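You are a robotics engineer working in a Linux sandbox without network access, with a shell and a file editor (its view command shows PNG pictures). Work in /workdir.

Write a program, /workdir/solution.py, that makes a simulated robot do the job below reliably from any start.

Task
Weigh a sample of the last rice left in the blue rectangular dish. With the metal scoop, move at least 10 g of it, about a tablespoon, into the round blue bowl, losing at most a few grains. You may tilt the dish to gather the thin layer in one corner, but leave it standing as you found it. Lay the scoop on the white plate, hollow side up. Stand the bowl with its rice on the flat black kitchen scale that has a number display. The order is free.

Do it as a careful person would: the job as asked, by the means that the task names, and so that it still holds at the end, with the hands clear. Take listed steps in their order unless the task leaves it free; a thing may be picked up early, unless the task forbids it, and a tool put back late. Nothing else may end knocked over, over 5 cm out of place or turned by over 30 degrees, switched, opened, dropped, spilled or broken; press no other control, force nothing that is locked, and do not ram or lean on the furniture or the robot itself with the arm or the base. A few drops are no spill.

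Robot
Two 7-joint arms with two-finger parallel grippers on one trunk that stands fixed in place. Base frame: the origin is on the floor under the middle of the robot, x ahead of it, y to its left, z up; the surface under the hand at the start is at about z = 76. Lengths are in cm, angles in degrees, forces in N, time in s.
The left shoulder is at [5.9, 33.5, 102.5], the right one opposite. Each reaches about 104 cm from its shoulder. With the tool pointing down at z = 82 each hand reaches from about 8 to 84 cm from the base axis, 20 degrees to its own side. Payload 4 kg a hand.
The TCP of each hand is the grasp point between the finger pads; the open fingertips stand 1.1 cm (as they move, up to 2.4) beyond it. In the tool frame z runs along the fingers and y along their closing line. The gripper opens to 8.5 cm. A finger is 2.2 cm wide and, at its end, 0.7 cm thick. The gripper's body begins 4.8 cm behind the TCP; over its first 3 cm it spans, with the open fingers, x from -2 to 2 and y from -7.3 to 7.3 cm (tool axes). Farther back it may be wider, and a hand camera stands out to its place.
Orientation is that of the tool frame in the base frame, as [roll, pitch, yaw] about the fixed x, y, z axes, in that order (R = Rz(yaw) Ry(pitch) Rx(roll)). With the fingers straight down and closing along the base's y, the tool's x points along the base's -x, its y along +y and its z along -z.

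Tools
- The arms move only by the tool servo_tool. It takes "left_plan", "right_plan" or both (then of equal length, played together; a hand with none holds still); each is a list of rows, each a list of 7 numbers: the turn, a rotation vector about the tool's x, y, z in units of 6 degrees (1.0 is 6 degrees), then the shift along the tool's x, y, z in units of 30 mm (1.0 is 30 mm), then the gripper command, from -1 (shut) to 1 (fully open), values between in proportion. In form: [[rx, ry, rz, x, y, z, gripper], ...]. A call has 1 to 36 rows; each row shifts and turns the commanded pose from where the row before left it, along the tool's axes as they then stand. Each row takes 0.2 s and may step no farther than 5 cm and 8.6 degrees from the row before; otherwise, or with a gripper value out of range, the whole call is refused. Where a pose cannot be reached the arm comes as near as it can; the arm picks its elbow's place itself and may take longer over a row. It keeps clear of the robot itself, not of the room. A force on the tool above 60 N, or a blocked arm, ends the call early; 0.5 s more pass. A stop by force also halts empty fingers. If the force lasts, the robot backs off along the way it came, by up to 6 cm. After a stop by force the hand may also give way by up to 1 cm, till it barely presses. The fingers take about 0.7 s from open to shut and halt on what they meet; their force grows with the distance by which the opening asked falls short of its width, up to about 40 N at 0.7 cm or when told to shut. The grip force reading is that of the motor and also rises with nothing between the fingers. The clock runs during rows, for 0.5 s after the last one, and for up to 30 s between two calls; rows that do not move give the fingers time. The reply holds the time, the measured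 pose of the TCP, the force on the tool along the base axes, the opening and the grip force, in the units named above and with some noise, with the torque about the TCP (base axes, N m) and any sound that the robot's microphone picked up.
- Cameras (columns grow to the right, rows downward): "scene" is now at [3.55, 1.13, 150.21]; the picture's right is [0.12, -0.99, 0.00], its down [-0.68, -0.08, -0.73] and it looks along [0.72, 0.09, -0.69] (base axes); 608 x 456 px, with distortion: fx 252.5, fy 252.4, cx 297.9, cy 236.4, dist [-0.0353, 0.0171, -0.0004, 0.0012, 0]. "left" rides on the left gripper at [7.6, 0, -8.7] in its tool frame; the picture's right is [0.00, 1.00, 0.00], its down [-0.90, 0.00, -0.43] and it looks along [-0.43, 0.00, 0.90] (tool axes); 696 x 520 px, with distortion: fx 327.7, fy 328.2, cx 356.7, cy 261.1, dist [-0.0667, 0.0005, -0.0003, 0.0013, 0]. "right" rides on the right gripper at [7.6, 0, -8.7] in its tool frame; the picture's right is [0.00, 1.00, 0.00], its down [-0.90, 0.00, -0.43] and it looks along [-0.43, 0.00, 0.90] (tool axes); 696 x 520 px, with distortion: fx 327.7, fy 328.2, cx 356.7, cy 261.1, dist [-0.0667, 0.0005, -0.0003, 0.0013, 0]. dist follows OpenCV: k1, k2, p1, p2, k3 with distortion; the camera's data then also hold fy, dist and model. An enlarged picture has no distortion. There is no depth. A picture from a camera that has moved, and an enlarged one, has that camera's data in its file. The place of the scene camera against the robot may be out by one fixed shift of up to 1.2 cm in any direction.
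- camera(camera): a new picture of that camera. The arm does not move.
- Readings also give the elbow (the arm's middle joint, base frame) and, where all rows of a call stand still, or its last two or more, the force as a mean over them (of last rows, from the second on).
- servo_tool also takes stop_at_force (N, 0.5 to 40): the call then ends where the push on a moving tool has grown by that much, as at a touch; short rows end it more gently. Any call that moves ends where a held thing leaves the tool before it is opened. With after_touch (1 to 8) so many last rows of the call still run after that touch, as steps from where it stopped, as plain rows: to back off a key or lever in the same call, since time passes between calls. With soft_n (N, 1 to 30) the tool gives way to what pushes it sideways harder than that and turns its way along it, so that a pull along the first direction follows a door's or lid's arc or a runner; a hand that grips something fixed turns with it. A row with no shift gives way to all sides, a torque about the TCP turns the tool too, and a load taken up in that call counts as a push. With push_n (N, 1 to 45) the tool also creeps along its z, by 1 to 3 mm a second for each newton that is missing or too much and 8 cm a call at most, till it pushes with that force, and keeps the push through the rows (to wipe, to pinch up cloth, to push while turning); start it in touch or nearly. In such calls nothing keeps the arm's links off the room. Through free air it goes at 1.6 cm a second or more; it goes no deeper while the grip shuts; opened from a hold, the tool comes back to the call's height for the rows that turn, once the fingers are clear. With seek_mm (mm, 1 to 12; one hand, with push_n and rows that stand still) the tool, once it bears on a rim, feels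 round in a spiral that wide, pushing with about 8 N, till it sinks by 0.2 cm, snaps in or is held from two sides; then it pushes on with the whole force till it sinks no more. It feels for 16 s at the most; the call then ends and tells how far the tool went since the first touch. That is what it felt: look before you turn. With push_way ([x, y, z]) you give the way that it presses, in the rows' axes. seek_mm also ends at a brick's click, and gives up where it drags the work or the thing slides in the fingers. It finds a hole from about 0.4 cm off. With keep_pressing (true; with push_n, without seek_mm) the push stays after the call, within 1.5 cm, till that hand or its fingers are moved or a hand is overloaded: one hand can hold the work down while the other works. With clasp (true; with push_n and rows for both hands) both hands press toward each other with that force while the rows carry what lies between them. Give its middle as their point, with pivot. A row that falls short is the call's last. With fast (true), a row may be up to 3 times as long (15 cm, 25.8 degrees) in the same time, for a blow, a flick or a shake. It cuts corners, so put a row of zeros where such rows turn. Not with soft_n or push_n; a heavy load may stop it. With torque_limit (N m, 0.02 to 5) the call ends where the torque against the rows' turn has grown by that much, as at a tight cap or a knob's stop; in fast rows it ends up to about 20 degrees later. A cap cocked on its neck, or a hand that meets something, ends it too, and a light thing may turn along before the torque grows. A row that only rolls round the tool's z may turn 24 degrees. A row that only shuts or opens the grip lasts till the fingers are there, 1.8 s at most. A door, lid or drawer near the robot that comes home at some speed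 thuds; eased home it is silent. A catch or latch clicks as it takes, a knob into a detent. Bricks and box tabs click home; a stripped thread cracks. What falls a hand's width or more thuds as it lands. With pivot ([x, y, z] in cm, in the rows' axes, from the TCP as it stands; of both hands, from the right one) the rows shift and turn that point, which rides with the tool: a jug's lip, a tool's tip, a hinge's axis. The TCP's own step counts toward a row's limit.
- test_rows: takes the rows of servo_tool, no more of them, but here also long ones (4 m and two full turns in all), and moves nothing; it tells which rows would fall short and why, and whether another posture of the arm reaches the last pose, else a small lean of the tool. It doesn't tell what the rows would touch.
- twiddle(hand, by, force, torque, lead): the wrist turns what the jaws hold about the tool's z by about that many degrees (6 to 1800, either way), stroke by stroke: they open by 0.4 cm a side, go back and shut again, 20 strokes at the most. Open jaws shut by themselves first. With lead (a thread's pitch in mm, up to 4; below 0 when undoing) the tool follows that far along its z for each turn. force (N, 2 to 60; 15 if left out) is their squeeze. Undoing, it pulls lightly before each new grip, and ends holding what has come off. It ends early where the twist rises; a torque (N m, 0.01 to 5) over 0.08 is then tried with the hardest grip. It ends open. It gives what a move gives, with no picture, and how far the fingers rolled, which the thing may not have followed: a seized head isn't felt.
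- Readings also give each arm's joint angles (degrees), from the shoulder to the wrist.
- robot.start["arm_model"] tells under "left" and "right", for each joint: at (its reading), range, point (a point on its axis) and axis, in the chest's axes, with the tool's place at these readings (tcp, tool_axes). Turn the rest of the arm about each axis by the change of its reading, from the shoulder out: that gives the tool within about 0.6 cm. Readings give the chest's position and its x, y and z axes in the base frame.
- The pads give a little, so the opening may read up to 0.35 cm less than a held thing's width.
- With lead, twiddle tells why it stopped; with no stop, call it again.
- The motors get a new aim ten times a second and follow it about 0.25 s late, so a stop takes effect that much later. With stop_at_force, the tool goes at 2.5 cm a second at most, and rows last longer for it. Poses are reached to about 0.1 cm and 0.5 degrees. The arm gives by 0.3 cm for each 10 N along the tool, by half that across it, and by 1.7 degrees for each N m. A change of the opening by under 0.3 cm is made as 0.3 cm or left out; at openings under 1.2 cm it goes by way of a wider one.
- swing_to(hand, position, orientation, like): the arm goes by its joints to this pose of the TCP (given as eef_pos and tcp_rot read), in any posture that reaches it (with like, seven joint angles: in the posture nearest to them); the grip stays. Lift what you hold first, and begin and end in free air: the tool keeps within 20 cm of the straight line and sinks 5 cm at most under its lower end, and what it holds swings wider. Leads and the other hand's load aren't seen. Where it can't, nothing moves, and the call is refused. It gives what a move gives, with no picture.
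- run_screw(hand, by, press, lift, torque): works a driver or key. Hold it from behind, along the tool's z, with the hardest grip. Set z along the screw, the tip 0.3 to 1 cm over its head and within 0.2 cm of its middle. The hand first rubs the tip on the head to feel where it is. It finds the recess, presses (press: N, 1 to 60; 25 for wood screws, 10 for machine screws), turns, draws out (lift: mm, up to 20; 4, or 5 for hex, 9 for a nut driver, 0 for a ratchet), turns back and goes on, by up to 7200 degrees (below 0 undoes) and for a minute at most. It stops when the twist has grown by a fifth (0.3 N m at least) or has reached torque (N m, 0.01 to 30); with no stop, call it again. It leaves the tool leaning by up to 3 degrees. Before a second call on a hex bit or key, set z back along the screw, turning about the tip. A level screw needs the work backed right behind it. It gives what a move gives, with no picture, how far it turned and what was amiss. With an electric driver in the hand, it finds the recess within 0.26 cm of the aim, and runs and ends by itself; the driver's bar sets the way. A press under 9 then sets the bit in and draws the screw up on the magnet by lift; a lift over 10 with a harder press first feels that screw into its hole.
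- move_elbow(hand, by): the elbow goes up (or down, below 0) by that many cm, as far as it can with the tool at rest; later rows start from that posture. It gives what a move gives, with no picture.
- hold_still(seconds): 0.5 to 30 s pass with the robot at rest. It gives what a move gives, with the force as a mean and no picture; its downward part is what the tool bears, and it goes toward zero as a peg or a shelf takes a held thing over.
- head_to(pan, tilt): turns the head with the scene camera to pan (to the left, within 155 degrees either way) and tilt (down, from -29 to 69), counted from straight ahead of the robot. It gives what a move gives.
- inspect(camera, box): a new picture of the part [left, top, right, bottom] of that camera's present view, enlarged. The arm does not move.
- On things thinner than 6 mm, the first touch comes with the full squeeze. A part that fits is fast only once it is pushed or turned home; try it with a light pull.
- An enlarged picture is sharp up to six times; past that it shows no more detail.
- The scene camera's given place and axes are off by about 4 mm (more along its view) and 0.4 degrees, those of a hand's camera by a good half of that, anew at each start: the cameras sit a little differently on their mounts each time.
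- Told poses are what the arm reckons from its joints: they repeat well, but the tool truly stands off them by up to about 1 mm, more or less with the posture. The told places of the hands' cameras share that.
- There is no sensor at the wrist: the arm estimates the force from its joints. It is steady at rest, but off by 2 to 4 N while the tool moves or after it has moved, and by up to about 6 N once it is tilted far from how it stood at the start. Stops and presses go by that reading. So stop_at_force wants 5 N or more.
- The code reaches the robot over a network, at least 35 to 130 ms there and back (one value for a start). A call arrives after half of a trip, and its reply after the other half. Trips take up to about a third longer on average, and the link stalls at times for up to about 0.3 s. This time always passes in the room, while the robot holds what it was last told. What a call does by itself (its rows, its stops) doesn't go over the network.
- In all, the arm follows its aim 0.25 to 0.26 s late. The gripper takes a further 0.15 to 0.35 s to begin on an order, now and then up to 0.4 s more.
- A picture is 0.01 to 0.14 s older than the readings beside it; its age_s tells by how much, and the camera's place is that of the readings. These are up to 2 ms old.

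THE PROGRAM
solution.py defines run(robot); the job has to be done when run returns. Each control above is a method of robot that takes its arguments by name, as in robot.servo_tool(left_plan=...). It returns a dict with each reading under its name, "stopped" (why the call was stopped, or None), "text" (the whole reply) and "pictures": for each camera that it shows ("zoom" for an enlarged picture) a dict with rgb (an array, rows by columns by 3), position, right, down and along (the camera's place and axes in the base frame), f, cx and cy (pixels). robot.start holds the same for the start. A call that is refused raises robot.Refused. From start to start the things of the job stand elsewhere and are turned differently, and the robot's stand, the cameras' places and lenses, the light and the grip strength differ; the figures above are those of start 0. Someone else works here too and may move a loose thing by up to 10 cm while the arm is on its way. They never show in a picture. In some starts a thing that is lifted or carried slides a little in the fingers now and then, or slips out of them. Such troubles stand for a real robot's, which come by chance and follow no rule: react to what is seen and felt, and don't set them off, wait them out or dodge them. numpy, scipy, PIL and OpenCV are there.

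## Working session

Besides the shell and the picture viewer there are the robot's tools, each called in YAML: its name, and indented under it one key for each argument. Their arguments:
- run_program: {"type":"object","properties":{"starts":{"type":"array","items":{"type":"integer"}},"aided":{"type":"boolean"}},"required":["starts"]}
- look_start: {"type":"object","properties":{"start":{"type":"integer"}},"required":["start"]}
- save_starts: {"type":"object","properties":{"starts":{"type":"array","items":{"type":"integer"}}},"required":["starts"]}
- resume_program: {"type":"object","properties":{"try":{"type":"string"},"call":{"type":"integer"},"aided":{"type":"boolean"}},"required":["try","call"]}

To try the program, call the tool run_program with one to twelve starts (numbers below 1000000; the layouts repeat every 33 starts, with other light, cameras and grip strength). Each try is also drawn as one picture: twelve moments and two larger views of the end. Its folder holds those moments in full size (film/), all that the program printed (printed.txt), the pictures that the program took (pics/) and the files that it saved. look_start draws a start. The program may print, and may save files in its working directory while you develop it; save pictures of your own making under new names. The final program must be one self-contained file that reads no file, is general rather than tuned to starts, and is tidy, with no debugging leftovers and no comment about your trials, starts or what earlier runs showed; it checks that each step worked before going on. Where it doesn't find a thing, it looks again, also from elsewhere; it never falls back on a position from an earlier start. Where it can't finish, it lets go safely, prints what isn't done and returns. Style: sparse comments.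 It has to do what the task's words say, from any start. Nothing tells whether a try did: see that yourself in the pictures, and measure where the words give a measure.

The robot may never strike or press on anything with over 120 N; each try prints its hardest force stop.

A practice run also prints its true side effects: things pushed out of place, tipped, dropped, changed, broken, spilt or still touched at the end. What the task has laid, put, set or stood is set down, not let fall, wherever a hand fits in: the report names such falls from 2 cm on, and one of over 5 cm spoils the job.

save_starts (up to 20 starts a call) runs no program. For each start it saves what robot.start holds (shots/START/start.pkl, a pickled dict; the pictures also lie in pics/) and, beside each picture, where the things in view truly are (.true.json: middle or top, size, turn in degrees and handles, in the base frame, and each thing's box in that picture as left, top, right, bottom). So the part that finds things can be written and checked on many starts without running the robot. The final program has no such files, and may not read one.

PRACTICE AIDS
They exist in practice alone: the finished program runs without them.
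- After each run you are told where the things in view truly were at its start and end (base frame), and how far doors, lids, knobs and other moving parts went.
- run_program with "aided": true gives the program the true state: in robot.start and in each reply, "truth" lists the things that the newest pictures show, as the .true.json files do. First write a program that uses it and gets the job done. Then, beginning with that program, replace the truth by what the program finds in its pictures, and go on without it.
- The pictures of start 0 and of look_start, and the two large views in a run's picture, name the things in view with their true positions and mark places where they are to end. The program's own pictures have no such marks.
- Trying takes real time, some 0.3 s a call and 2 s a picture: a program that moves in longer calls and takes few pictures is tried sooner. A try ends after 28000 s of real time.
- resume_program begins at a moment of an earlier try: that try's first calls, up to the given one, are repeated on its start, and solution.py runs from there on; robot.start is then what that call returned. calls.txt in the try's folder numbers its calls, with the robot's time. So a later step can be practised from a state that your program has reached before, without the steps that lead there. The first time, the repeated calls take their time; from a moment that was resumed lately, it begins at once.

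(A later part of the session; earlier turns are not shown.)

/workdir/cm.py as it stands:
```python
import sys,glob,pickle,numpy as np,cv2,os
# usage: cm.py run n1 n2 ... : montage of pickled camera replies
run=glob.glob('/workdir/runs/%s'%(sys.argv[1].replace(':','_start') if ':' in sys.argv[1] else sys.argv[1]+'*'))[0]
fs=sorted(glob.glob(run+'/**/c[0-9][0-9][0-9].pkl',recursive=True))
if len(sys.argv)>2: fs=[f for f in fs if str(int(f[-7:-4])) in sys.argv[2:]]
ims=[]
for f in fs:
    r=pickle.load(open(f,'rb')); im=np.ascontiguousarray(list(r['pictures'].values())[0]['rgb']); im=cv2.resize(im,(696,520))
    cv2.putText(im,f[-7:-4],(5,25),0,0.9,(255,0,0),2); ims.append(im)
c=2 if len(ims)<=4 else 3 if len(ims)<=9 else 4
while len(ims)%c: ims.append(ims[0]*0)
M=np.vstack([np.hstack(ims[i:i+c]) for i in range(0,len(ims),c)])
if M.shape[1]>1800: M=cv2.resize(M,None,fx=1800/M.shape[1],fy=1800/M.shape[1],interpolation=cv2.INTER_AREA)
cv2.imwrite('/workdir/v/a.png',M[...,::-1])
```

View /workdir/runs/020_start122/film.png

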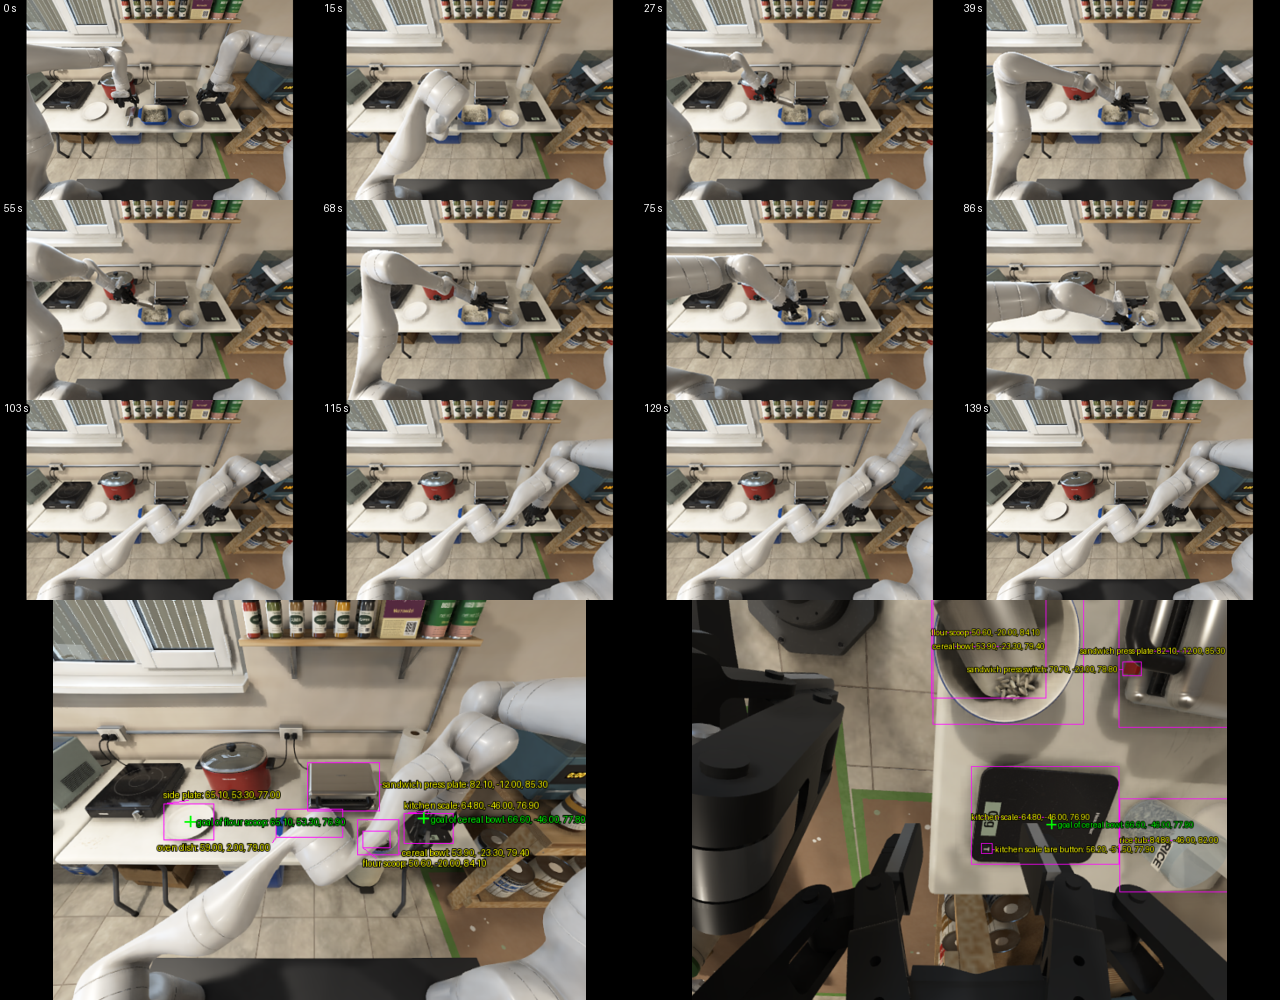

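```bash
cd /workdir && grep -v "TEXT" runs/020_start111/log.txt | sed -n '17,200p' | grep -v "spot" | head -48 | sed -E "s/array\(|\)|'err', //g" | cut -c1-170; python3 cm.py 020:111 12 16 18 21
```

```text
#5 t=13.0 close_on_scoop left rows=24 [55.05, 31.55, 83.66] F [1.0, -0.6, -2.8] op 4.91 0.1 [-14, 42, -23, 142, -14, -54, 18] 
#5 t=13.0 close_on_scoop right rows=24 [49.27, -34.98, 110.4] F [0.9, 0.6, 1.8] op 8.51 0.0 [-20, 16, 5, 84, -33, 86, 143] 
#6 close_on_scoop {'camera': 'left'}
    find scoop 0.87 seen 0.83 [59.89 32.09] 0 ([-0.11,  0.09], -180.0, 0
#7 t=16.7  left rows=4 [54.61, 32.07, 78.59] F [-0.1, -0.3, -2.7] op 4.91 0.1 [-12, 53, -20, 142, -12, -64, 17] 
#8 t=18.3 close_on_scoop/set_fingers left rows=1 [54.59, 32.06, 78.6] F [-0.3, -0.6, -2.8] op 2.03 19.9 [-12, 53, -20, 142, -12, -64, 17] 
#9 look_past_scoop {'camera': 'left'}
    held 0.85 [-0.13  0.3   0.37] [0.9 1.4 1.3] lip [70.87 32.2  75.85] ([-0.23,  0.1 ,  0.1 ], [-0.22,  0.2 ,  0.42], [60.0, 32.3, 78.1]
    grain 0.3
#10 t=20.4  left rows=5 [54.92, 32.04, 91.61] F [0.7, -0.7, -4.1] op 2.03 20.0 [-16, 23, -23, 139, -20, -32, 20] 
#11 t=23.5  left rows=12 [58.26, 25.42, 97.37] F [0.2, -0.8, -3.1] op 2.03 20.2 [-41, 47, -67, 84, 22, 60, 75] 
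#12 look_past_scoop {'camera': 'left'}
    held 0.91 [-0.11  0.03 -0.08] [-3.  -0.  -0.2] lip [58.61 11.69 88.31] ([0.08, 0.08, 0.36], [0.2 , 0.16, 0.47], [58.6, 20.8, 94.6]
    grain 0.8
    find dish 0.74 seen 0.48 [59.12 11.99] 90 ([ 0.12, -0.01], 90.0, 0
#13 t=25.1  left rows=3 [58.07, 25.31, 91.73] F [0.5, -0.5, -2.7] op 2.03 20.5 [-27, 42, -54, 90, 34, 55, 64] 
#14 t=30.1  left rows=22 [58.17, 19.3, 85.9] F [2.0, 0.7, -3.4] op 1.87 20.9 [-44, 66, -68, 97, 27, 36, 78] 
#15 t=31.6  left rows=5 [58.13, 20.16, 93.34] F [0.3, -0.8, -3.7] op 1.76 20.9 [-47, 60, -75, 94, 24, 44, 76] 
#16 look_past_scoop {'camera': 'left'}
    held 0.70 [-1.03  0.18 -0.81] [-0.2  3.9 -1.8] lip [58.41  6.01 86.68] ([-0.47,  0.26,  1.51], [0.38, 0.99, 0.15], [59.1, 16.1, 89.8]
    grain 10.4
#17 t=36.3  left rows=11 [55.22, -1.21, 93.95] F [1.1, 1.5, -2.8] op 1.73 21.1 [-21, 54, -66, 97, 23, 25, 60] 
#18 look_past_scoop {'camera': 'left'}
    held 0.71 [ 1.65  0.14 -0.28] [-8.5 53.6  7.4] lip [55.92 -7.31 77.33] ([-0.12,  1.31, -2.46], [ 0.32, -1.95,  0.74], [56.1, -5.5, 90.7]
    grain 0.0
#19 watch_bowl/enlarge {'camera': 'right', 'box': [208, 39, 526, 276]}
    find bowl 0.87 seen 0.79 [ 54.71 -14.8 ] 0 ([ 0.01, -0.3 ], -139.0, 0
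#20 t=41.4  left rows=17 [45.64, -1.32, 94.35] F [0.9, 0.4, -3.5] op 1.73 21.1 [-18, 87, -66, 144, 16, -75, 96] 
Setback: a pose was out of reach.
#21 t=42.1 regroup/set_fingers left rows=1 [45.61, -1.35, 94.31] F [0.4, 0.4, -3.6] op 1.73 20.6 [-18, 87, -66, 144, 16, -75, 96] 
#22 t=44.0  left rows=2 [45.7, -1.42, 95.32] F [0.1, -0.3, -4.6] op 1.73 20.4 [-21, 103, -84, 144, 4, -72, 121] 
Setback: a pose was out of reach.
#23 t=44.8  left rows=5 [45.6, -1.59, 95.23] F [-0.2, -0.1, -4.1] op 1.73 21.1 [-20, 106, -84, 145, 6, -73, 123] 
Setback: a pose was out of reach.
#24 t=45.5 regroup/set_fingers left rows=1 [45.6, -1.59, 95.22] F [-0.1, 0.0, -4.0] op 1.73 20.2 [-20, 106, -84, 145, 6, -73, 123] 
#25 t=46.3  left rows=1 [45.78, -1.65, 96.34] F [0.0, -0.8, -5.1] op 1.73 20.8 [-20, 102, -84, 145, 5, -73, 120] 
Setback: a pose was out of reach.
#26 t=47.1  left rows=5 [45.68, -1.87, 96.18] F [0.5, -0.6, -4.6] op 1.73 20.9 [-19, 104, -84, 144, 7, -73, 121] 
Setback: a pose was out of reach.
#27 t=47.8 regroup/set_fingers left rows=1 [45.69, -1.85, 96.21] F [0.4, -0.5, -4.6] op 1.73 21.2 [-19, 104, -84, 144, 7, -73, 121] 
#28 t=48.6  left rows=1 [45.91, -1.94, 98.08] F [0.2, 0.1, -4.8] op 1.64 21.6 [-19, 97, -84, 145, 4, -74, 115] 
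Setback: a pose was out of reach.
#29 t=49.5  left rows=5 [45.84, -2.02, 97.95] F [0.3, 0.3, -4.3] op 0.0 17.3 [-18, 99, -84, 145, 5, -74, 117] stopped in row 2 (left hand: the held thing left the tool; t
Setback: a move was stopped (stopped in row 2 (left hand: the held thing left the tool; the commanded pose is now the measured one.
#30 t=50.3 regroup/set_fingers left rows=1 [45.84, -2.03, 97.92] F [0.3, 0.2, -4.3] op 0.0 16.6 [-18, 99, -84, 145, 5, -74, 117] 
#31 t=55.1  left rows=19 [41.7, 6.66, 109.37] F [0.6, -1.2, -2.2] op 4.88 0.0 [-7, 7, -41, 95, -4, 59, 49] 
#32 view_from_above {'camera': 'left'}
    find scoop 0.67 seen 0.61 [66.66 -2.38] -178 ([10.46,  2.92], 108.0, 0
```

View /workdir/v/a.png

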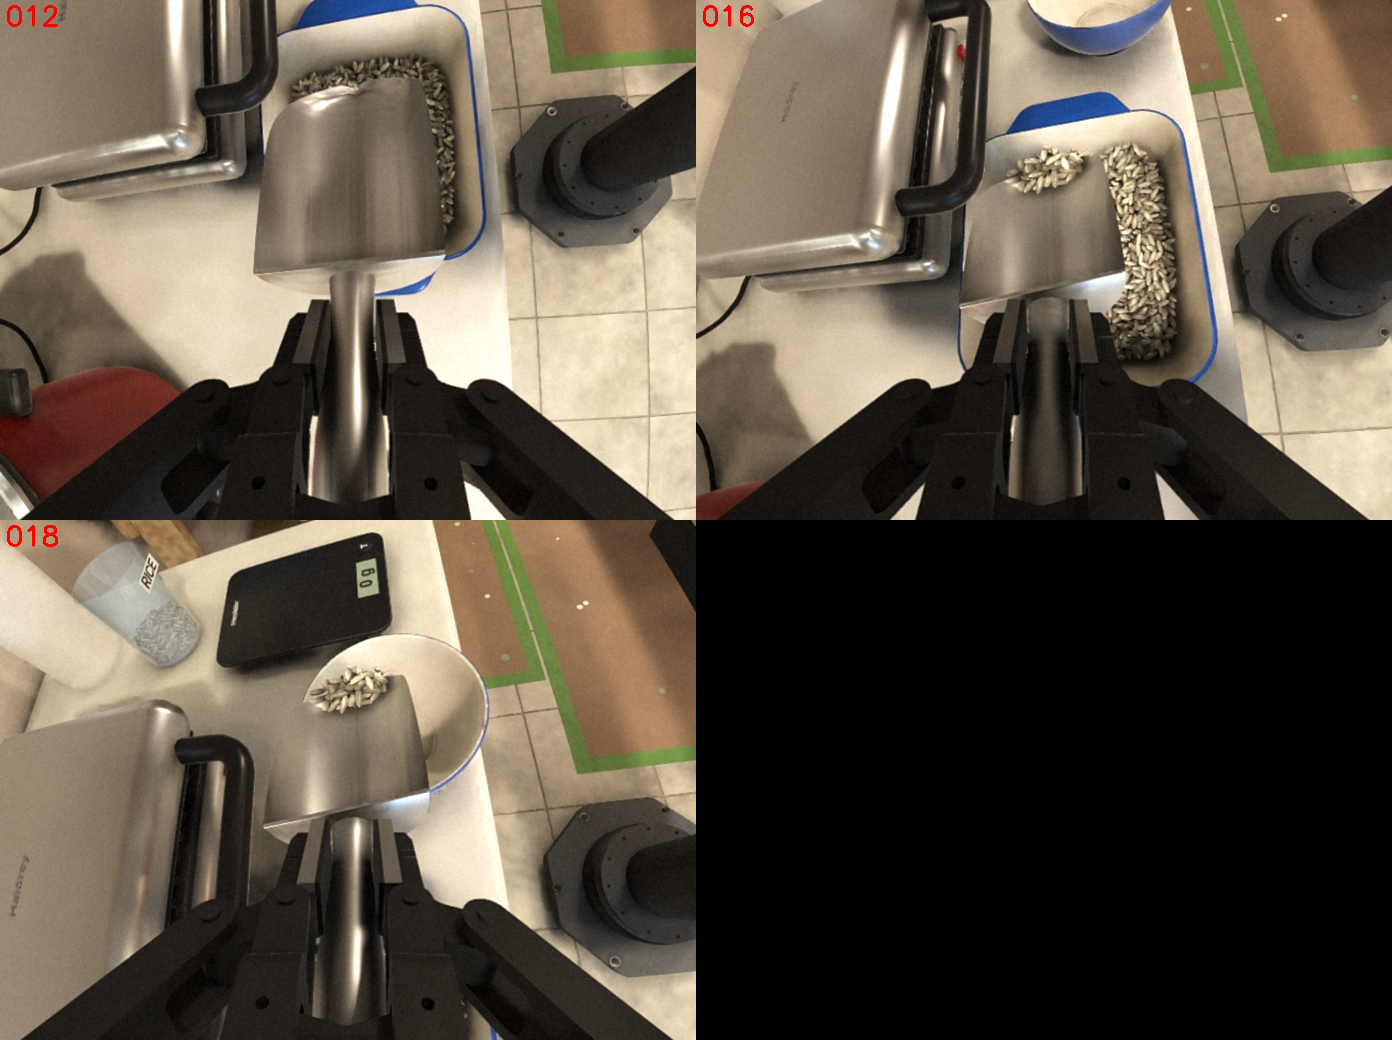

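```bash
cd /workdir && cat build.sh && wc -l p_*.py && cat p_head.py p_things.py
```

```text
#!/bin/bash
cd /workdir; cat p_head.py p_things.py p_see.py p_move.py p_job.py > solution.py
if [ "$1" = dev ]; then cat p_dev.py >> solution.py; [ -n "$2" ] && cat $2 >> solution.py; fi
python3 -m py_compile solution.py && wc -l solution.py
   68 p_dev.py
   93 p_head.py
  578 p_job.py
  185 p_move.py
  255 p_see.py
   65 p_things.py
 1244 total
"""Scoop a sample of rice from the dish into the bowl, lay the scoop on the plate, stand the bowl on the scale.

Units are cm and degrees; poses are 4x4 matrices in the base frame.
"""
from collections import namedtuple

import cv2
import numpy as np
from numpy.linalg import inv, norm
from scipy.interpolate import CubicSpline
from scipy.optimize import least_squares
from scipy.spatial.transform import Rotation

TABLE = 76.0
UP = np.array([0.0, 0.0, 1.0])


# ---------------------------------------------------------------- geometry

def turn(axis, degrees):
    T = np.eye(4)
    i = "xyz".index(axis)
    j, k = (i + 1) % 3, (i + 2) % 3
    T[j, j] = T[k, k] = np.cos(np.radians(degrees))
    T[k, j] = np.sin(np.radians(degrees))
    T[j, k] = -T[k, j]
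    return T


def shift(x, y, z):
    T = np.eye(4)
    T[:3, 3] = x, y, z
    return T


def frame_of(origin, axes):
    T = shift(*origin)
    T[:3, :3] = np.transpose(axes)
    return T


def motion(v):
    T = shift(*v[:3])
    T[:3, :3] = Rotation.from_rotvec(np.radians(v[3:])).as_matrix()
    return T


def apply(T, points):
    return np.asarray(points, float) @ T[:3, :3].T + T[:3, 3]


def standing(x, y, yaw=0.0):
    return shift(x, y, TABLE) @ turn("z", yaw)


def yaw_of(T):
    return np.degrees(np.arctan2(T[1, 0], T[0, 0]))


def level(T):
    return standing(*T[:2, 3], yaw_of(T))


def wrap(degrees):
    return (degrees + 180) % 360 - 180


def apart(A, B):
    """Distance and angle between two poses."""
    cos = (np.trace(A[:3, :3].T @ B[:3, :3]) - 1) / 2
    return norm(A[:3, 3] - B[:3, 3]), np.degrees(np.arccos(np.clip(cos, -1, 1)))


def resample(points, step):
    points = np.asarray(points, float)
    s = np.r_[0, np.cumsum(norm(np.diff(points, axis=0), axis=1))]
    at = np.linspace(0, s[-1], max(3, int(s[-1] / step) + 1))
    return np.stack([np.interp(at, s, c) for c in points.T], 1)


def rounded_box(half_x, half_y, radius, z, step=0.7):
    corners = []
    for k, (sx, sy) in enumerate([(1, 1), (-1, 1), (-1, -1), (1, -1)]):
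        a = np.radians(90 * k + np.linspace(0, 90, 12))
        corners.append(np.c_[sx * (half_x - radius) + radius * np.cos(a),
                             sy * (half_y - radius) + radius * np.sin(a), np.full(12, z)])
    return resample(np.vstack(corners + [corners[0][:1]]), step)


def ring(radius, z):
    return rounded_box(radius, radius, radius, z, 0.5)


# ---------------------------------------------------------------- the things

# curves(eye) gives the outlines as seen from that point, each with the sign of the step in `channel`
# from its left to its right side (0: either). `contrast` is the step that counts as a full edge, `rough`
# the outline's error, `rests` the poses in which the thing lies on the table and `slack` how far they may
# be off. `tones` lists sets of points that have to look white (True) or dark (False).
Thing = namedtuple("Thing", "name curves channel contrast rough height yaws enough slack tones rests",
                   defaults=[(1, 1, 0, 0, 0, 5), [], [np.eye(4)]])

DISH_RIM = rounded_box(10.15, 8.62, 3.1, 6.0)
DISH_EAR = resample([(10.8, -5.1, 5.8), (12.3, -4.2, 5.8), (12.85, -3.4, 5.8), (13.0, -2.5, 5.8),
                     (13.0, 2.5, 5.8), (12.85, 3.4, 5.8), (12.3, 4.2, 5.8), (10.8, 5.1, 5.8)], 0.7)
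DISH_CURVES = [(DISH_RIM, 1), (DISH_EAR, -1), (DISH_EAR * [-1, -1, 1], -1)]
BOWL_CURVES = [(ring(7.3, 6.8), 1)]
RIM = shift(-7.1, 0, 5.7)
PLATE_CURVES = [(ring(9.9, 2.0), -1)]
PLATE_TONES = [(np.vstack([ring(radius, 1.5) for radius in (4, 6, 8)]), True), (ring(13, 0), True)]
SCALE_CURVES = [(rounded_box(11.0, 8.5, 2.0, 1.8), 1), (rounded_box(1.2, 3.0, 0.1, 1.8, 0.5) + [-8.6, 0, 0], -1)]
HALF_BAR = np.array([(5.5, 11.9, 8.5), (2.0, 11.8, 8.5), (0.5, 11.1, 8.5), (-0.7, 9.7, 8.5), (-1.1, 7.9, 8.5)])
BAR_CURVES = [(resample(np.r_[HALF_BAR, (HALF_BAR * [1, -1, 1])[::-1]], 0.6), 1),
              (resample([(1.1, -7.5, 8.5), (1.1, 7.5, 8.5)], 0.9), 1)]
BAR_TONES = [(np.vstack([resample([(1.5, y, 8.5), (5, y, 8.5)], 0.5) for y in (-10.6, 10.6)]), False)]

# Scoop frame: origin under the back plate, x toward the lip, z out of the hollow.
LIP = np.array([13.4, 0.0, 0.0])
PINCH = shift(-2.4, 0, 2.1)
LYING = [shift(0, 0, 0.03) @ turn("x", roll) for roll in (-10, 10)]
HALF_RIM = np.array([(13.35, 0, 0.14), (13.27, 0.8, 0.31), (13.02, 1.5, 0.59), (12.9, 2.1, 0.99), (12.2, 2.83, 1.46),
                     (11, 3.52, 2.11), (9.5, 3.71, 2.74), (8, 3.77, 3.16), (6, 3.76, 3.35), (3, 3.7, 3.35),
                     (0, 3.51, 3.37)])
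SCOOP_RIM = resample(CubicSpline(np.arange(21), np.r_[(HALF_RIM * [1, -1, 1])[::-1], HALF_RIM[1:]],
                                 bc_type="natural")(np.linspace(0, 20, 81)), 0.5)
SCOOP_BACK = resample([(0.1, 3.2, 3.37), (0.1, -3.2, 3.37)], 0.4)
HANDLE_X = np.linspace(-0.8, -7.7, 15)
HANDLE_AXIS = np.c_[HANDLE_X, 0 * HANDLE_X, 1.88 - 0.09 * HANDLE_X]
HANDLE_RADIUS = np.interp(-HANDLE_X, [0, 1, 2.5, 4, 5.5, 7, 8], [0.99, 0.79, 0.81, 0.97, 1.09, 1.11, 1.0])[:, None]


def scoop_curves(eye):
    side = np.cross([1, 0, -0.09], HANDLE_AXIS - eye)
    side /= norm(side, axis=1)[:, None]
    back = np.cross(HANDLE_AXIS[-1] - eye, side[-1])
    back *= -np.sign(back[0]) / norm(back)
    a = np.radians(np.linspace(-60, 60, 5))[:, None]
    end = HANDLE_AXIS[-1] + HANDLE_RADIUS[-1] * (np.cos(a) * back + np.sin(a) * side[-1])
    return [(SCOOP_RIM, 0), (SCOOP_BACK, 0), (HANDLE_AXIS + side * HANDLE_RADIUS, 0),
            (HANDLE_AXIS - side * HANDLE_RADIUS, 0), (end, 0)]


DISH = Thing("dish", lambda eye: DISH_CURVES, "dark blue", 0.15, 0.15, 6.0, range(0, 180, 4), 0.62)
BOWL = Thing("bowl", lambda eye: BOWL_CURVES, "dark blue", 0.12, 0.2, 6.8, [0], 0.68, (1, 1, 0, 0, 0, 0))
PLATE = Thing("plate", lambda eye: PLATE_CURVES, "crisp", 0.02, 0.2, 2.0, [0], 0.57, (1, 1, 0, 0, 0, 0), PLATE_TONES)
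SCALE = Thing("scale", lambda eye: SCALE_CURVES, "light", 0.35, 0.15, 1.8, range(0, 360, 4), 0.6)
SCOOP = Thing("scoop", scoop_curves, "light", 0.1, 0.06, 2.6, range(0, 360, 4), 0.68, (1, 1, 0, 4, 0, 5),
              [(rounded_box(13.5, 6.5, 5, 1) + [2.5, 0, 0], True)], LYING)
BAR = Thing("sandwich press handle", lambda eye: BAR_CURVES, "light", 0.25, 0.15, 8.5, range(-40, 41, 4), 0.6,
            tones=BAR_TONES)

# How the bowl and the scoop may lie when they do not rest on the bare table.
ASKEW = {
    BOWL.name: [BOWL._replace(height=6.8 + z, rests=[shift(0, 0, z)], slack=(1, 1, 0.7, 8, 8, 0)) for z in (0.6, 1.8)],
    SCOOP.name: [SCOOP._replace(height=2.6 + z, rests=[shift(0, 0, z) @ turn("y", pitch)], slack=(1, 1, 1, 15, 6, 5),
                                tones=[]) for z, pitch in ((0.4, 0), (4.2, 13), (7, 26), (1.8, -20), (5.5, 0))]}
```

```bash
cd /workdir && cat p_see.py
```

```text
# ---------------------------------------------------------------- seeing

Fit = namedtuple("Fit", "pose score seen")
GRAINY = 0.3


class View:
    """A picture, its camera, and which pixels are not covered by the hand or what it holds."""

    def __init__(self, picture):
        self.rgb = np.asarray(picture["rgb"])
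        self.eye = np.array(picture["position"], float)
        self.axes = np.array([picture["right"], picture["down"], picture["along"]], float)
        self.focal = np.array([picture["f"], picture.get("fy", picture["f"])])
        self.centre = np.array([picture["cx"], picture["cy"]])
        self.dist = picture.get("dist", [0] * 5)
        smooth = cv2.GaussianBlur(self.rgb.astype(np.float32), (0, 0), 0.9) + 14
        light = np.log(smooth.mean(2))
        self.channels = {"light": light, "crisp": light - cv2.GaussianBlur(light, (0, 0), 3.5),
                         "dark blue": np.log(smooth[..., 2] / smooth[..., 0]) - 0.6 * light}
        self.whiteness = np.log(smooth.min(2) / np.percentile(smooth[::4, ::4].min(2), 90)).astype(np.float32)
        self.free = np.zeros(self.rgb.shape[:2], np.float32)
        self.free[4:-4, 4:-4] = 1

    def project(self, points):
        p = (np.asarray(points, float) - self.eye) @ self.axes.T
        depth = np.maximum(p[..., 2], 0.5)
        x, y = p[..., 0] / depth, p[..., 1] / depth
        k1, k2, p1, p2, k3 = self.dist
        r2 = np.minimum(x * x + y * y, 3.0)
        radial = 1 + r2 * (k1 + r2 * (k2 + r2 * k3))
        return np.stack([x * radial + 2 * p1 * x * y + p2 * (r2 + 2 * x * x),
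                         y * radial + 2 * p2 * x * y + p1 * (r2 + 2 * y * y)], -1) * self.focal + self.centre

    def hide(self, points, margin=0):
        hull = cv2.convexHull(np.clip(self.project(points), -4000, 4000).astype(np.int32))
        cv2.fillConvexPoly(self.free, hull, 0)
        if margin:
            cv2.polylines(self.free, [hull], True, 0, 2 * margin)

    def hide_glare(self):
        glare = (cv2.blur(self.rgb.min(2), (3, 3)) > 247).astype(np.uint8)
        self.free[cv2.erode(glare, np.ones((9, 9))) > 0] = 0


def sample(image, uv):
    uv = np.asarray(uv, np.float32)
    if uv.ndim == 2:
        return sample(image, uv[None])[0]
    return cv2.remap(image, uv[..., 0], uv[..., 1], cv2.INTER_LINEAR)


def outline(thing, pose, eye):
    """Points on the thing's outlines, their directions and their signs, in the thing's own frame."""
    curves = thing.curves(apply(inv(pose), eye))
    return (np.vstack([c for c, _ in curves]), np.vstack([np.gradient(c, axis=0) for c, _ in curves]),
            np.concatenate([np.full(len(c), sign) for c, sign in curves]))


def edge_profiles(view, thing, pose, reach):
    """How much each spot within reach pixels across the outline looks like an edge with a smooth side."""
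    points, along, sign = outline(thing, pose, view.eye)
    uv = view.project(apply(pose, points))
    tangent = view.project(apply(pose, points + 0.1 * along)) - uv
    tangent /= norm(tangent, axis=1)[:, None] + 1e-9
    normal = np.c_[-tangent[:, 1], tangent[:, 0]]
    offsets = np.arange(-reach - 11.5, reach + 11.51, 0.5)
    across = uv[:, None] + normal[:, None] * offsets[:, None]
    values = np.mean([sample(view.channels[thing.channel], across + k * tangent[:, None]) for k in (-2, 0, 2)], 0)
    step = (values[:, 6:] - values[:, :-6]) / thing.contrast
    rough = cv2.blur(np.abs(step), (15, 1))
    rough = np.minimum(rough[:, 7:-33], rough[:, 33:-7])
    step = np.where(sign[:, None] == 0, np.abs(step), np.maximum(step * sign[:, None], 0))[:, 20:-20]
    step *= np.clip(0.5 * step / (rough + 1e-6) - 0.8, 0, 1) * (sample(view.free, across[:, 23:-23]) > 0.99)
    return points, uv, normal, offsets[23:-23], step


def judge(view, thing, pose):
    """The share of the visible outline that has an edge right on it."""
    near = max(1, round(thing.rough * view.focal[0] / norm(view.eye - pose[:3, 3])))
    _, uv, _, _, step = edge_profiles(view, thing, pose, near)
    visible = sample(view.free, uv) > 0.99
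    hits = np.minimum(step.max(1), 1)[visible].sum()
    return Fit(pose, hits / (0.75 * visible.sum() + 0.25 * len(uv)), visible.mean())


def refine(view, thing, pose, frame, slack, reaches):
    """Move the pose onto the edges; slack is the expected error along and about the axes of frame."""
    slack = np.array(slack, float)
    local = inv(frame) @ pose
    x = np.zeros(6)
    loose = np.flatnonzero(slack)
    for reach in reaches:
        pose = frame @ motion(x) @ local
        points, uv, normal, offsets, step = edge_profiles(view, thing, pose, reach)
        best = ((np.minimum(step, 1) + 0.3 * np.sqrt(step)) * np.exp(-0.5 * (offsets / reach) ** 2)).argmax(1)
        strength = np.clip(step[np.arange(len(best)), best], 0, 1) ** 2
        moved = [view.project(apply(frame @ motion(x + 0.01 * np.eye(6)[k]) @ local, points)) for k in loose]
        J = np.stack([((m - uv) * normal).sum(1) / 0.01 for m in moved], 1)
        change = np.zeros(len(loose))
        for _ in range(4):
            weight = 0.2 * strength / (1 + ((offsets[best] - J @ change) / max(1.0, 0.3 * reach)) ** 2)
            change = np.linalg.solve((J.T * weight) @ J + np.diag(slack[loose] ** -2),
                                     (J.T * weight) @ offsets[best] - x[loose] / slack[loose] ** 2)
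        x[loose] += change
    return judge(view, thing, frame @ motion(x) @ local)


def proposals(view, thing, low, high, count):
    """Likely places on the table within a box: a search of the outline in the picture laid flat."""
    cell, pad, bins = 0.4, 40, 24
    z = TABLE + thing.height
    xs, ys = (np.arange(a - pad * cell, b + (pad + 1) * cell, cell / 2) for a, b in zip(low, high))
    uv = view.project(np.stack(np.broadcast_arrays(xs[:, None], ys[None, :], z), -1))
    flat = sample(view.channels[thing.channel], uv)
    free = cv2.erode(sample(view.free, uv), np.ones((3, 3)))
    gx, gy = (cv2.Sobel(flat, -1, *d) / (4 * thing.contrast) for d in ((0, 1), (1, 0)))
    size, angle = cv2.cartToPolar(gx, gy)
    size = np.minimum(size, 1) * (free > 0.99)
    direction = np.round(angle * bins / (2 * np.pi)).astype(np.int16) % bins
    maps = np.array([cv2.dilate(size * (direction == k), np.ones((4, 4)))[::2, ::2] for k in range(bins)])
    maps = np.maximum(maps, 0.8 * np.maximum(np.roll(maps, 1, 0), np.roll(maps, -1, 0)))
    if thing.name == SCOOP.name:
        maps = np.maximum(maps, np.roll(maps, bins // 2, 0))
    maps -= maps.mean(0)
    maps[:, free[::2, ::2] < 0.99] = 0.2
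    nx, ny = maps.shape[1] - 2 * pad, maps.shape[2] - 2 * pad
    middle = (np.array(low) + high) / 2
    best, best_yaw = np.full((nx, ny), -1.0, np.float32), np.zeros((nx, ny))
    for yaw in thing.yaws:
        pose = standing(*middle, yaw) @ thing.rests[0]
        points, along, sign = (a[::2] for a in outline(thing, pose, view.eye))
        rays = apply(pose, points) - view.eye
        cells = (view.eye[:2] + rays[:, :2] * (z - view.eye[2]) / rays[:, 2:] - middle) / cell
        cells = np.clip(np.round(cells).astype(int) + pad, 0, 2 * pad)
        along = along @ pose[:3, :3].T
        rising = np.arctan2(-along[:, 0], along[:, 1]) + np.pi * (sign < 0)
        total = np.zeros((nx, ny), np.float32)
        for (i, j), k in zip(cells, np.round(rising * bins / (2 * np.pi)).astype(int) % bins):
            total += maps[k, i:i + nx, j:j + ny]
        best_yaw[total > best] = yaw
        best = np.maximum(best, total)
    found = []
    for _ in range(count):
        i, j = np.unravel_index(best.argmax(), best.shape)
        found.append((low[0] + i * cell, low[1] + j * cell, best_yaw[i, j]))
        best[max(0, i - 2):i + 3, max(0, j - 2):j + 3] = -1
    return found


def best_of(fits):
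    return max(fits, key=lambda fit: fit.score)


def fit_on_table(view, thing, x, y, yaw, reaches=(0.6, 0.45, 0.3, 0.2, 0.1)):
    pixels = view.focal[0] / norm(view.eye - [x, y, TABLE])
    reaches = [max(2, round(cm * pixels)) for cm in reaches]
    place = standing(x, y, yaw)
    fit = best_of(refine(view, thing, place @ rest, place @ shift(0, 0, 2 + rest[2, 3]), thing.slack, reaches)
                  for rest in thing.rests)
    return fit._replace(score=fit.score * tone_match(view, thing, fit.pose))


def tone_match(view, thing, pose):
    """Falls from 1 to 0 as more of what should be white looks dark, or the other way round."""
    wrong = [0]
    for points, white in thing.tones:
        uv = view.project(apply(pose, points))
        seen = sample(view.free, uv) > 0.99
        bright = sample(view.whiteness, uv) > -0.7
        wrong.append(np.count_nonzero(seen & (bright != white)) / (0.7 * seen.sum() + 0.3 * len(seen)))
    return np.clip(1.6 - 2 * max(wrong), 0, 1)


def fit_nearby(view, thing, best):
    """The scoop's shadow and highlights run alongside its true edges, so poses beside a fit are tried too."""
    for sides, angles in (((-2, -1, 0, 1, 2), (-12, -6, 0, 6, 12)), ((-0.4, 0, 0.4), (-3, 0, 3))):
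        middle = level(best.pose) @ shift(6, 0, 0)
        nearby = [middle @ shift(0, side, 0) @ turn("z", a) @ shift(-6, 0, 0) for side in sides for a in angles]
        best = best_of([best] + [fit_on_table(view, thing, *T[:2, 3], yaw_of(T), (0.45, 0.3, 0.2, 0.1)) for T in nearby])
    return best


def find(view, thing, low, high):
    """The best fit of the thing standing on the table within a box."""
    fits = [fit_on_table(view, thing, *place) for place in proposals(view, thing, low, high, 8)]
    best = best_of(fits)
    if thing.name != SCOOP.name:
        return best
    rival = best_of([fit for fit in fits if apart(fit.pose, best.pose)[0] > 4] or fits)
    return best_of(fit_nearby(view, thing, fit) for fit in (best, rival))


def box_corners(xs, ys, zs):
    return np.array([(x, y, z) for x in xs for y in ys for z in zs], float)


def hide_fingers(view, tool, opening):
    view.free[-60:] = 0
    half = opening / 2
    tip = 2.4 - 1.3 * (opening / 8.5) ** 2
    for side in (1, -1):
        pad = box_corners((-1.1, 1.1), (half, half + 0.8), [tip])
        joint = box_corners((-1.4, 1.4), (half, half + 1.5), [tip - 4.0])
        link = box_corners((-1.9, 1.9), (half - 0.3, half + 1.5), [tip - 5.2])
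        knuckle = box_corners((-1.9, 1.9), (half, half + 3.6), [tip - 6.5])
        body = box_corners((-2.0, 2.0), (0.5, 7.3), [-6.5])
        for a, b in ((pad, joint), (joint, link), (link, knuckle), (knuckle, body)):
            view.hide(apply(tool, np.vstack([a, b]) * [1, side, 1]), 8)


def varied(pose, pivot, moves):
    return [pose @ pivot @ motion(move) @ inv(pivot) for move in moves]


def fit_held_scoop(view, expected, margin):
    """The scoop at its expected pose, or sagged, twisted or slid in the fingers if that scores a margin better."""
    def settle(pose, moves, reaches):
        return [refine(view, SCOOP, start, start @ PINCH, [0.7, 0.15, 0.5, 6, 6, 1.5], reaches)
                for start in varied(pose, PINCH, moves)]

    likely = [(x, 0, 0, 0, sag, 0) for x in (-1, 0, 1) for sag in range(-18, 31, 6)]
    unlikely = [(x, 0, z, twist, sag, 0) for x, z in ((-1.5, 0), (1.5, 0), (0, -1), (0, 0)) for twist in (-35, 0, 35)
                for sag in range(-21, 57, 7)]
    nudges = [sign * np.array(move) for sign in (-1, 1) for move in
              [(0.4, 0, 0, 0, 0, 0), (0, 0, 0.4, 0, 2, 0), (0, 0, 0, 7, 0, 0), (0, 0, 0, 0, 3, 0)]]
    same, = settle(expected, [np.zeros(6)], (5, 3, 2))
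    fits = [same._replace(score=same.score + margin * (same.score > 0.6))]
    for moves, good in ((likely, 0.95), (unlikely, 0.7)):
        if best_of(fits).score < good:
            best = best_of(settle(expected, moves, (14, 9, 6, 4, 3)))
            for _ in range(2):
                best = best_of([best] + settle(best.pose, nudges, (7, 5, 3, 2)))
            fits.append(best)
    return best_of(fits)


def fit_held_bowl(view, expected):
    moves = [(0, 0, z, roll, sag, 0) for z in (0, -0.8) for roll in (-12, 0, 12) for sag in range(-4, 29, 6)]
    return best_of(refine(view, BOWL, start, start @ RIM, [0.3, 0.7, 0.7, 5, 6, 0], (30, 20, 12, 8, 5, 3))
                   for start in varied(expected, RIM, moves))


def grain_area(view, frame, half_x, half_y, inside):
    """Square cm of grainy texture on the frame's xy plane, counted where inside(x, y) holds."""
    cell = 0.06
    x, y = np.meshgrid(np.arange(-half_x, half_x, cell), np.arange(-half_y, half_y, cell), indexing="ij")
    uv = view.project(apply(frame, np.stack([x, y, 0 * x], -1)))
    flat = cv2.GaussianBlur(sample(view.channels["light"], uv), (0, 0), 1.0)
    gx, gy = (cv2.Sobel(flat, -1, *d) / (8 * cell) for d in ((1, 0), (0, 1)))
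    a, b, c = (cv2.GaussianBlur(m, (0, 0), 0.25 / cell) for m in (gx * gx, gx * gy, gy * gy))
    weaker = np.sqrt(np.maximum((a + c) / 2 - np.hypot((a - c) / 2, b), 0))
    return np.count_nonzero((weaker > GRAINY) & inside(x, y)) * cell ** 2
```

```bash
cd /workdir && cat p_move.py
```

```text
# ---------------------------------------------------------------- moving

DOWN = turn("y", 180)
SHOULDER = {"left": np.array([5.9, 33.5, 102.5]), "right": np.array([5.9, -33.5, 102.5])}
WRIST = np.array([0.0, 0.0, -31.0])
SHUT = -1.0


class Setback(Exception):
    """A step did not work out."""


def hand_pose(point, yaw, lean=0.0):
    """Fingers down, then leaning toward the camera's side."""
    return shift(*point) @ turn("z", yaw) @ DOWN @ turn("y", lean)


def swing(a, b):
    """The shortest rotation vector that takes direction a to direction b."""
    axis = np.cross(a, b)
    return axis / (norm(axis) + 1e-12) * np.degrees(np.arctan2(norm(axis), np.dot(a, b)))


def difference(A, B):
    """The shift and the rotation vector that lead from A to B, in A's axes."""
    step = inv(A) @ B
    return np.r_[step[:3, 3], Rotation.from_matrix(step[:3, :3]).as_rotvec(degrees=True)]


def wrist_reach(hand, tool):
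    return norm((apply(tool, WRIST) - SHOULDER[hand])[:2])


def camera_pose(picture):
    return frame_of(picture["position"], [picture["right"], picture["down"], picture["along"]])


class Linkage:
    """An arm's joints, from the model that the robot gives."""

    def __init__(self, start, hand):
        model = start["arm_model"][hand]
        self.chest = frame_of(start["chest position"], start["chest axes"])
        self.tool = frame_of(model["tcp"], model["tool_axes"])
        self.at, self.points, self.axes = (np.array(model[key], float) for key in ("at", "point", "axis"))
        self.limits = np.transpose(model["range"])

    def forward(self, angles):
        turns = Rotation.from_rotvec(self.axes * (angles - self.at)[:, None], degrees=True).as_matrix()
        T = self.chest
        for R, point in zip(turns, self.points):
            T = T @ frame_of(point - R @ point, R.T)
        return T @ self.tool

    def easy_posture(self, pose):
        """Joint angles for the pose with the elbow up and the forearm hardly twisted, and how far they miss it."""
        def misfit(angles):
            return np.r_[difference(self.forward(angles), pose) * [1, 1, 1, 0.5, 0.5, 0.5],
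                         0.004 * angles[2], 0.007 * angles[4]]

        best = min((least_squares(misfit, [0, 40, 0, 90, 0, 50, roll], bounds=self.limits, max_nfev=40)
                    for roll in (-80, 80)), key=lambda result: result.cost)
        return best.x, norm(best.fun[:6])


class Arms:
    """Leads the hands through poses and takes their pictures."""

    def __init__(self, robot):
        self.robot = robot
        self.reading = robot.start
        self.fingers = {hand: 1.0 for hand in SHOULDER}
        self.linkage = {hand: Linkage(robot.start, hand) for hand in SHOULDER}
        self.mount = {hand: inv(self.pose(hand)) @ camera_pose(robot.start["pictures"][hand]) for hand in SHOULDER}

    def pose(self, hand):
        turned = Rotation.from_euler("xyz", self.reading[hand + "_tcp_rot"], degrees=True)
        return frame_of(self.reading[hand + "_eef_pos"], turned.as_matrix().T)

    def opening(self, hand):
        return self.reading[hand + "_opening"]

    def can_reach(self, hand, *poses):
        return all(self.linkage[hand].easy_posture(pose)[1] < 0.1 for pose in poses)

    def route(self, hand, targets, cm=4.8, degrees=8.4, about=(0, 0, 0), by_joints=False):
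        """Poses through the targets, with the tool point `about` going in straight lines.

        With by_joints the hand turns on the first leg as it would if the joints went straight to an
        easy posture, which keeps the wrist from flipping over and running into its limits.
        """
        def attitude(share):
            if by_joints:
                return self.linkage[hand].forward(now + share * (easy - now))
            return start @ motion(share * difference(start, target))

        if by_joints:
            now = np.array(self.reading[hand + "_joint angles"])
            easy, miss = self.linkage[hand].easy_posture(targets[0])
            by_joints = miss < 0.5
        steps = [self.pose(hand)]
        for target in targets:
            start = steps[-1]
            a, b = apply(start, about), apply(target, about)
            count, excess = 0, 2
            while excess > 1:
                count = int(count * min(excess, 2)) + 1
                leg = [frame_of(a + share * (b - a), attitude(share)[:3, :3].T) @ inv(shift(*about))
                       for share in np.arange(1, count) / count] + [target]
                excess = np.max([np.divide(apart(p, q), (cm, degrees)) for p, q in zip([start] + leg, leg)])
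                if by_joints:
                    excess = max(excess, np.abs(easy - now).max() / (12 * count))
            steps += leg
            by_joints = False
        return steps

    def rows(self, hand, steps, count):
        moves = [difference(a, b) for a, b in zip(steps, steps[1:])] + [np.zeros(6)] * (count + 1 - len(steps))
        return [[float(v) for v in (*move[3:] / 6, *move[:3] / 3, self.fingers[hand])] for move in moves]

    def play(self, routes, **options):
        """Run the routes together; True if they ended at a touch that was asked for."""
        count = max(len(steps) for steps in routes.values()) - 1
        plans = {hand + "_plan": self.rows(hand, steps, count) for hand, steps in routes.items()}
        for first in range(0, count, 36):
            try:
                self.reading = self.robot.servo_tool(**{k: v[first:first + 36] for k, v in plans.items()}, **options)
            except self.robot.Refused as refusal:
                raise Setback(f"a move was refused ({refusal})")
            if self.reading["stopped"]:
                if "stop_at_force" in options:
                    return True
                raise Setback(f"a move was stopped ({self.reading['stopped']})")
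            for hand, steps in routes.items():
                cm, degrees = apart(self.pose(hand), steps[:first + 37][-1])
                if cm > 1.5 or degrees > 5:
                    raise Setback("a pose was out of reach")
        return False

    def move(self, hand, *targets, cm=4.8, degrees=8.4, about=(0, 0, 0), by_joints=False, **options):
        return self.play({hand: self.route(hand, targets, cm, degrees, about, by_joints)}, **options)

    def unwind(self, hand, pose):
        """Take an empty hand to the pose in the easy posture, whatever posture the arm is in."""
        angles = Rotation.from_matrix(pose[:3, :3]).as_euler("xyz", degrees=True)
        try:
            self.reading = self.robot.swing_to(hand=hand, position=pose[:3, 3].tolist(), orientation=angles.tolist(),
                                               like=self.linkage[hand].easy_posture(pose)[0].tolist())
        except self.robot.Refused:
            self.move(hand, pose)

    def set_fingers(self, hand, command):
        self.fingers[hand] = command
        self.reading = self.robot.servo_tool(**{hand + "_plan": [[0, 0, 0, 0, 0, 0, command]]})
        return self.opening(hand)

    def look(self, hand):
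        picture = self.robot.camera(camera=hand)["pictures"][hand]
        view = View(picture)
        view.tool = camera_pose(picture) @ inv(self.mount[hand])
        hide_fingers(view, view.tool, self.opening(hand))
        return view

    def enlarge(self, hand, point, radius):
        """A close view of what lies within that radius of the point."""
        lens = self.robot.start["pictures"][hand]
        size = np.array(np.shape(lens["rgb"])[1::-1])
        *across, depth = apply(inv(self.pose(hand) @ self.mount[hand]), point)
        half = size * min(0.5, radius * lens["f"] / depth / size[1])
        middle = np.clip(np.array(across) * lens["f"] / depth + (lens["cx"], lens["cy"]), half, size - half)
        box = [int(v) for v in (*middle - half, *middle + half)]
        return View(self.robot.inspect(camera=hand, box=box)["pictures"]["zoom"])

    def aim(self, hand, eye, point, yaw):
        """The pose with the camera at eye and the point in the part of the picture above the fingers."""
        upright = hand_pose((0, 0, 0), yaw)
        lean = swing(apply(upright, (-0.17, 0, 1)), np.subtract(point, eye))
        return motion([*eye, *lean]) @ upright @ inv(shift(*self.mount[hand][:3, 3]))

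    def overlook(self, hand, x, y, yaw):
        offset = np.array([x, y]) - SHOULDER[hand][:2]
        eye = np.r_[SHOULDER[hand][:2] + offset * min(1, 47 / norm(offset)), TABLE + 44]
        return self.aim(hand, eye, (x, y, TABLE), yaw)
```

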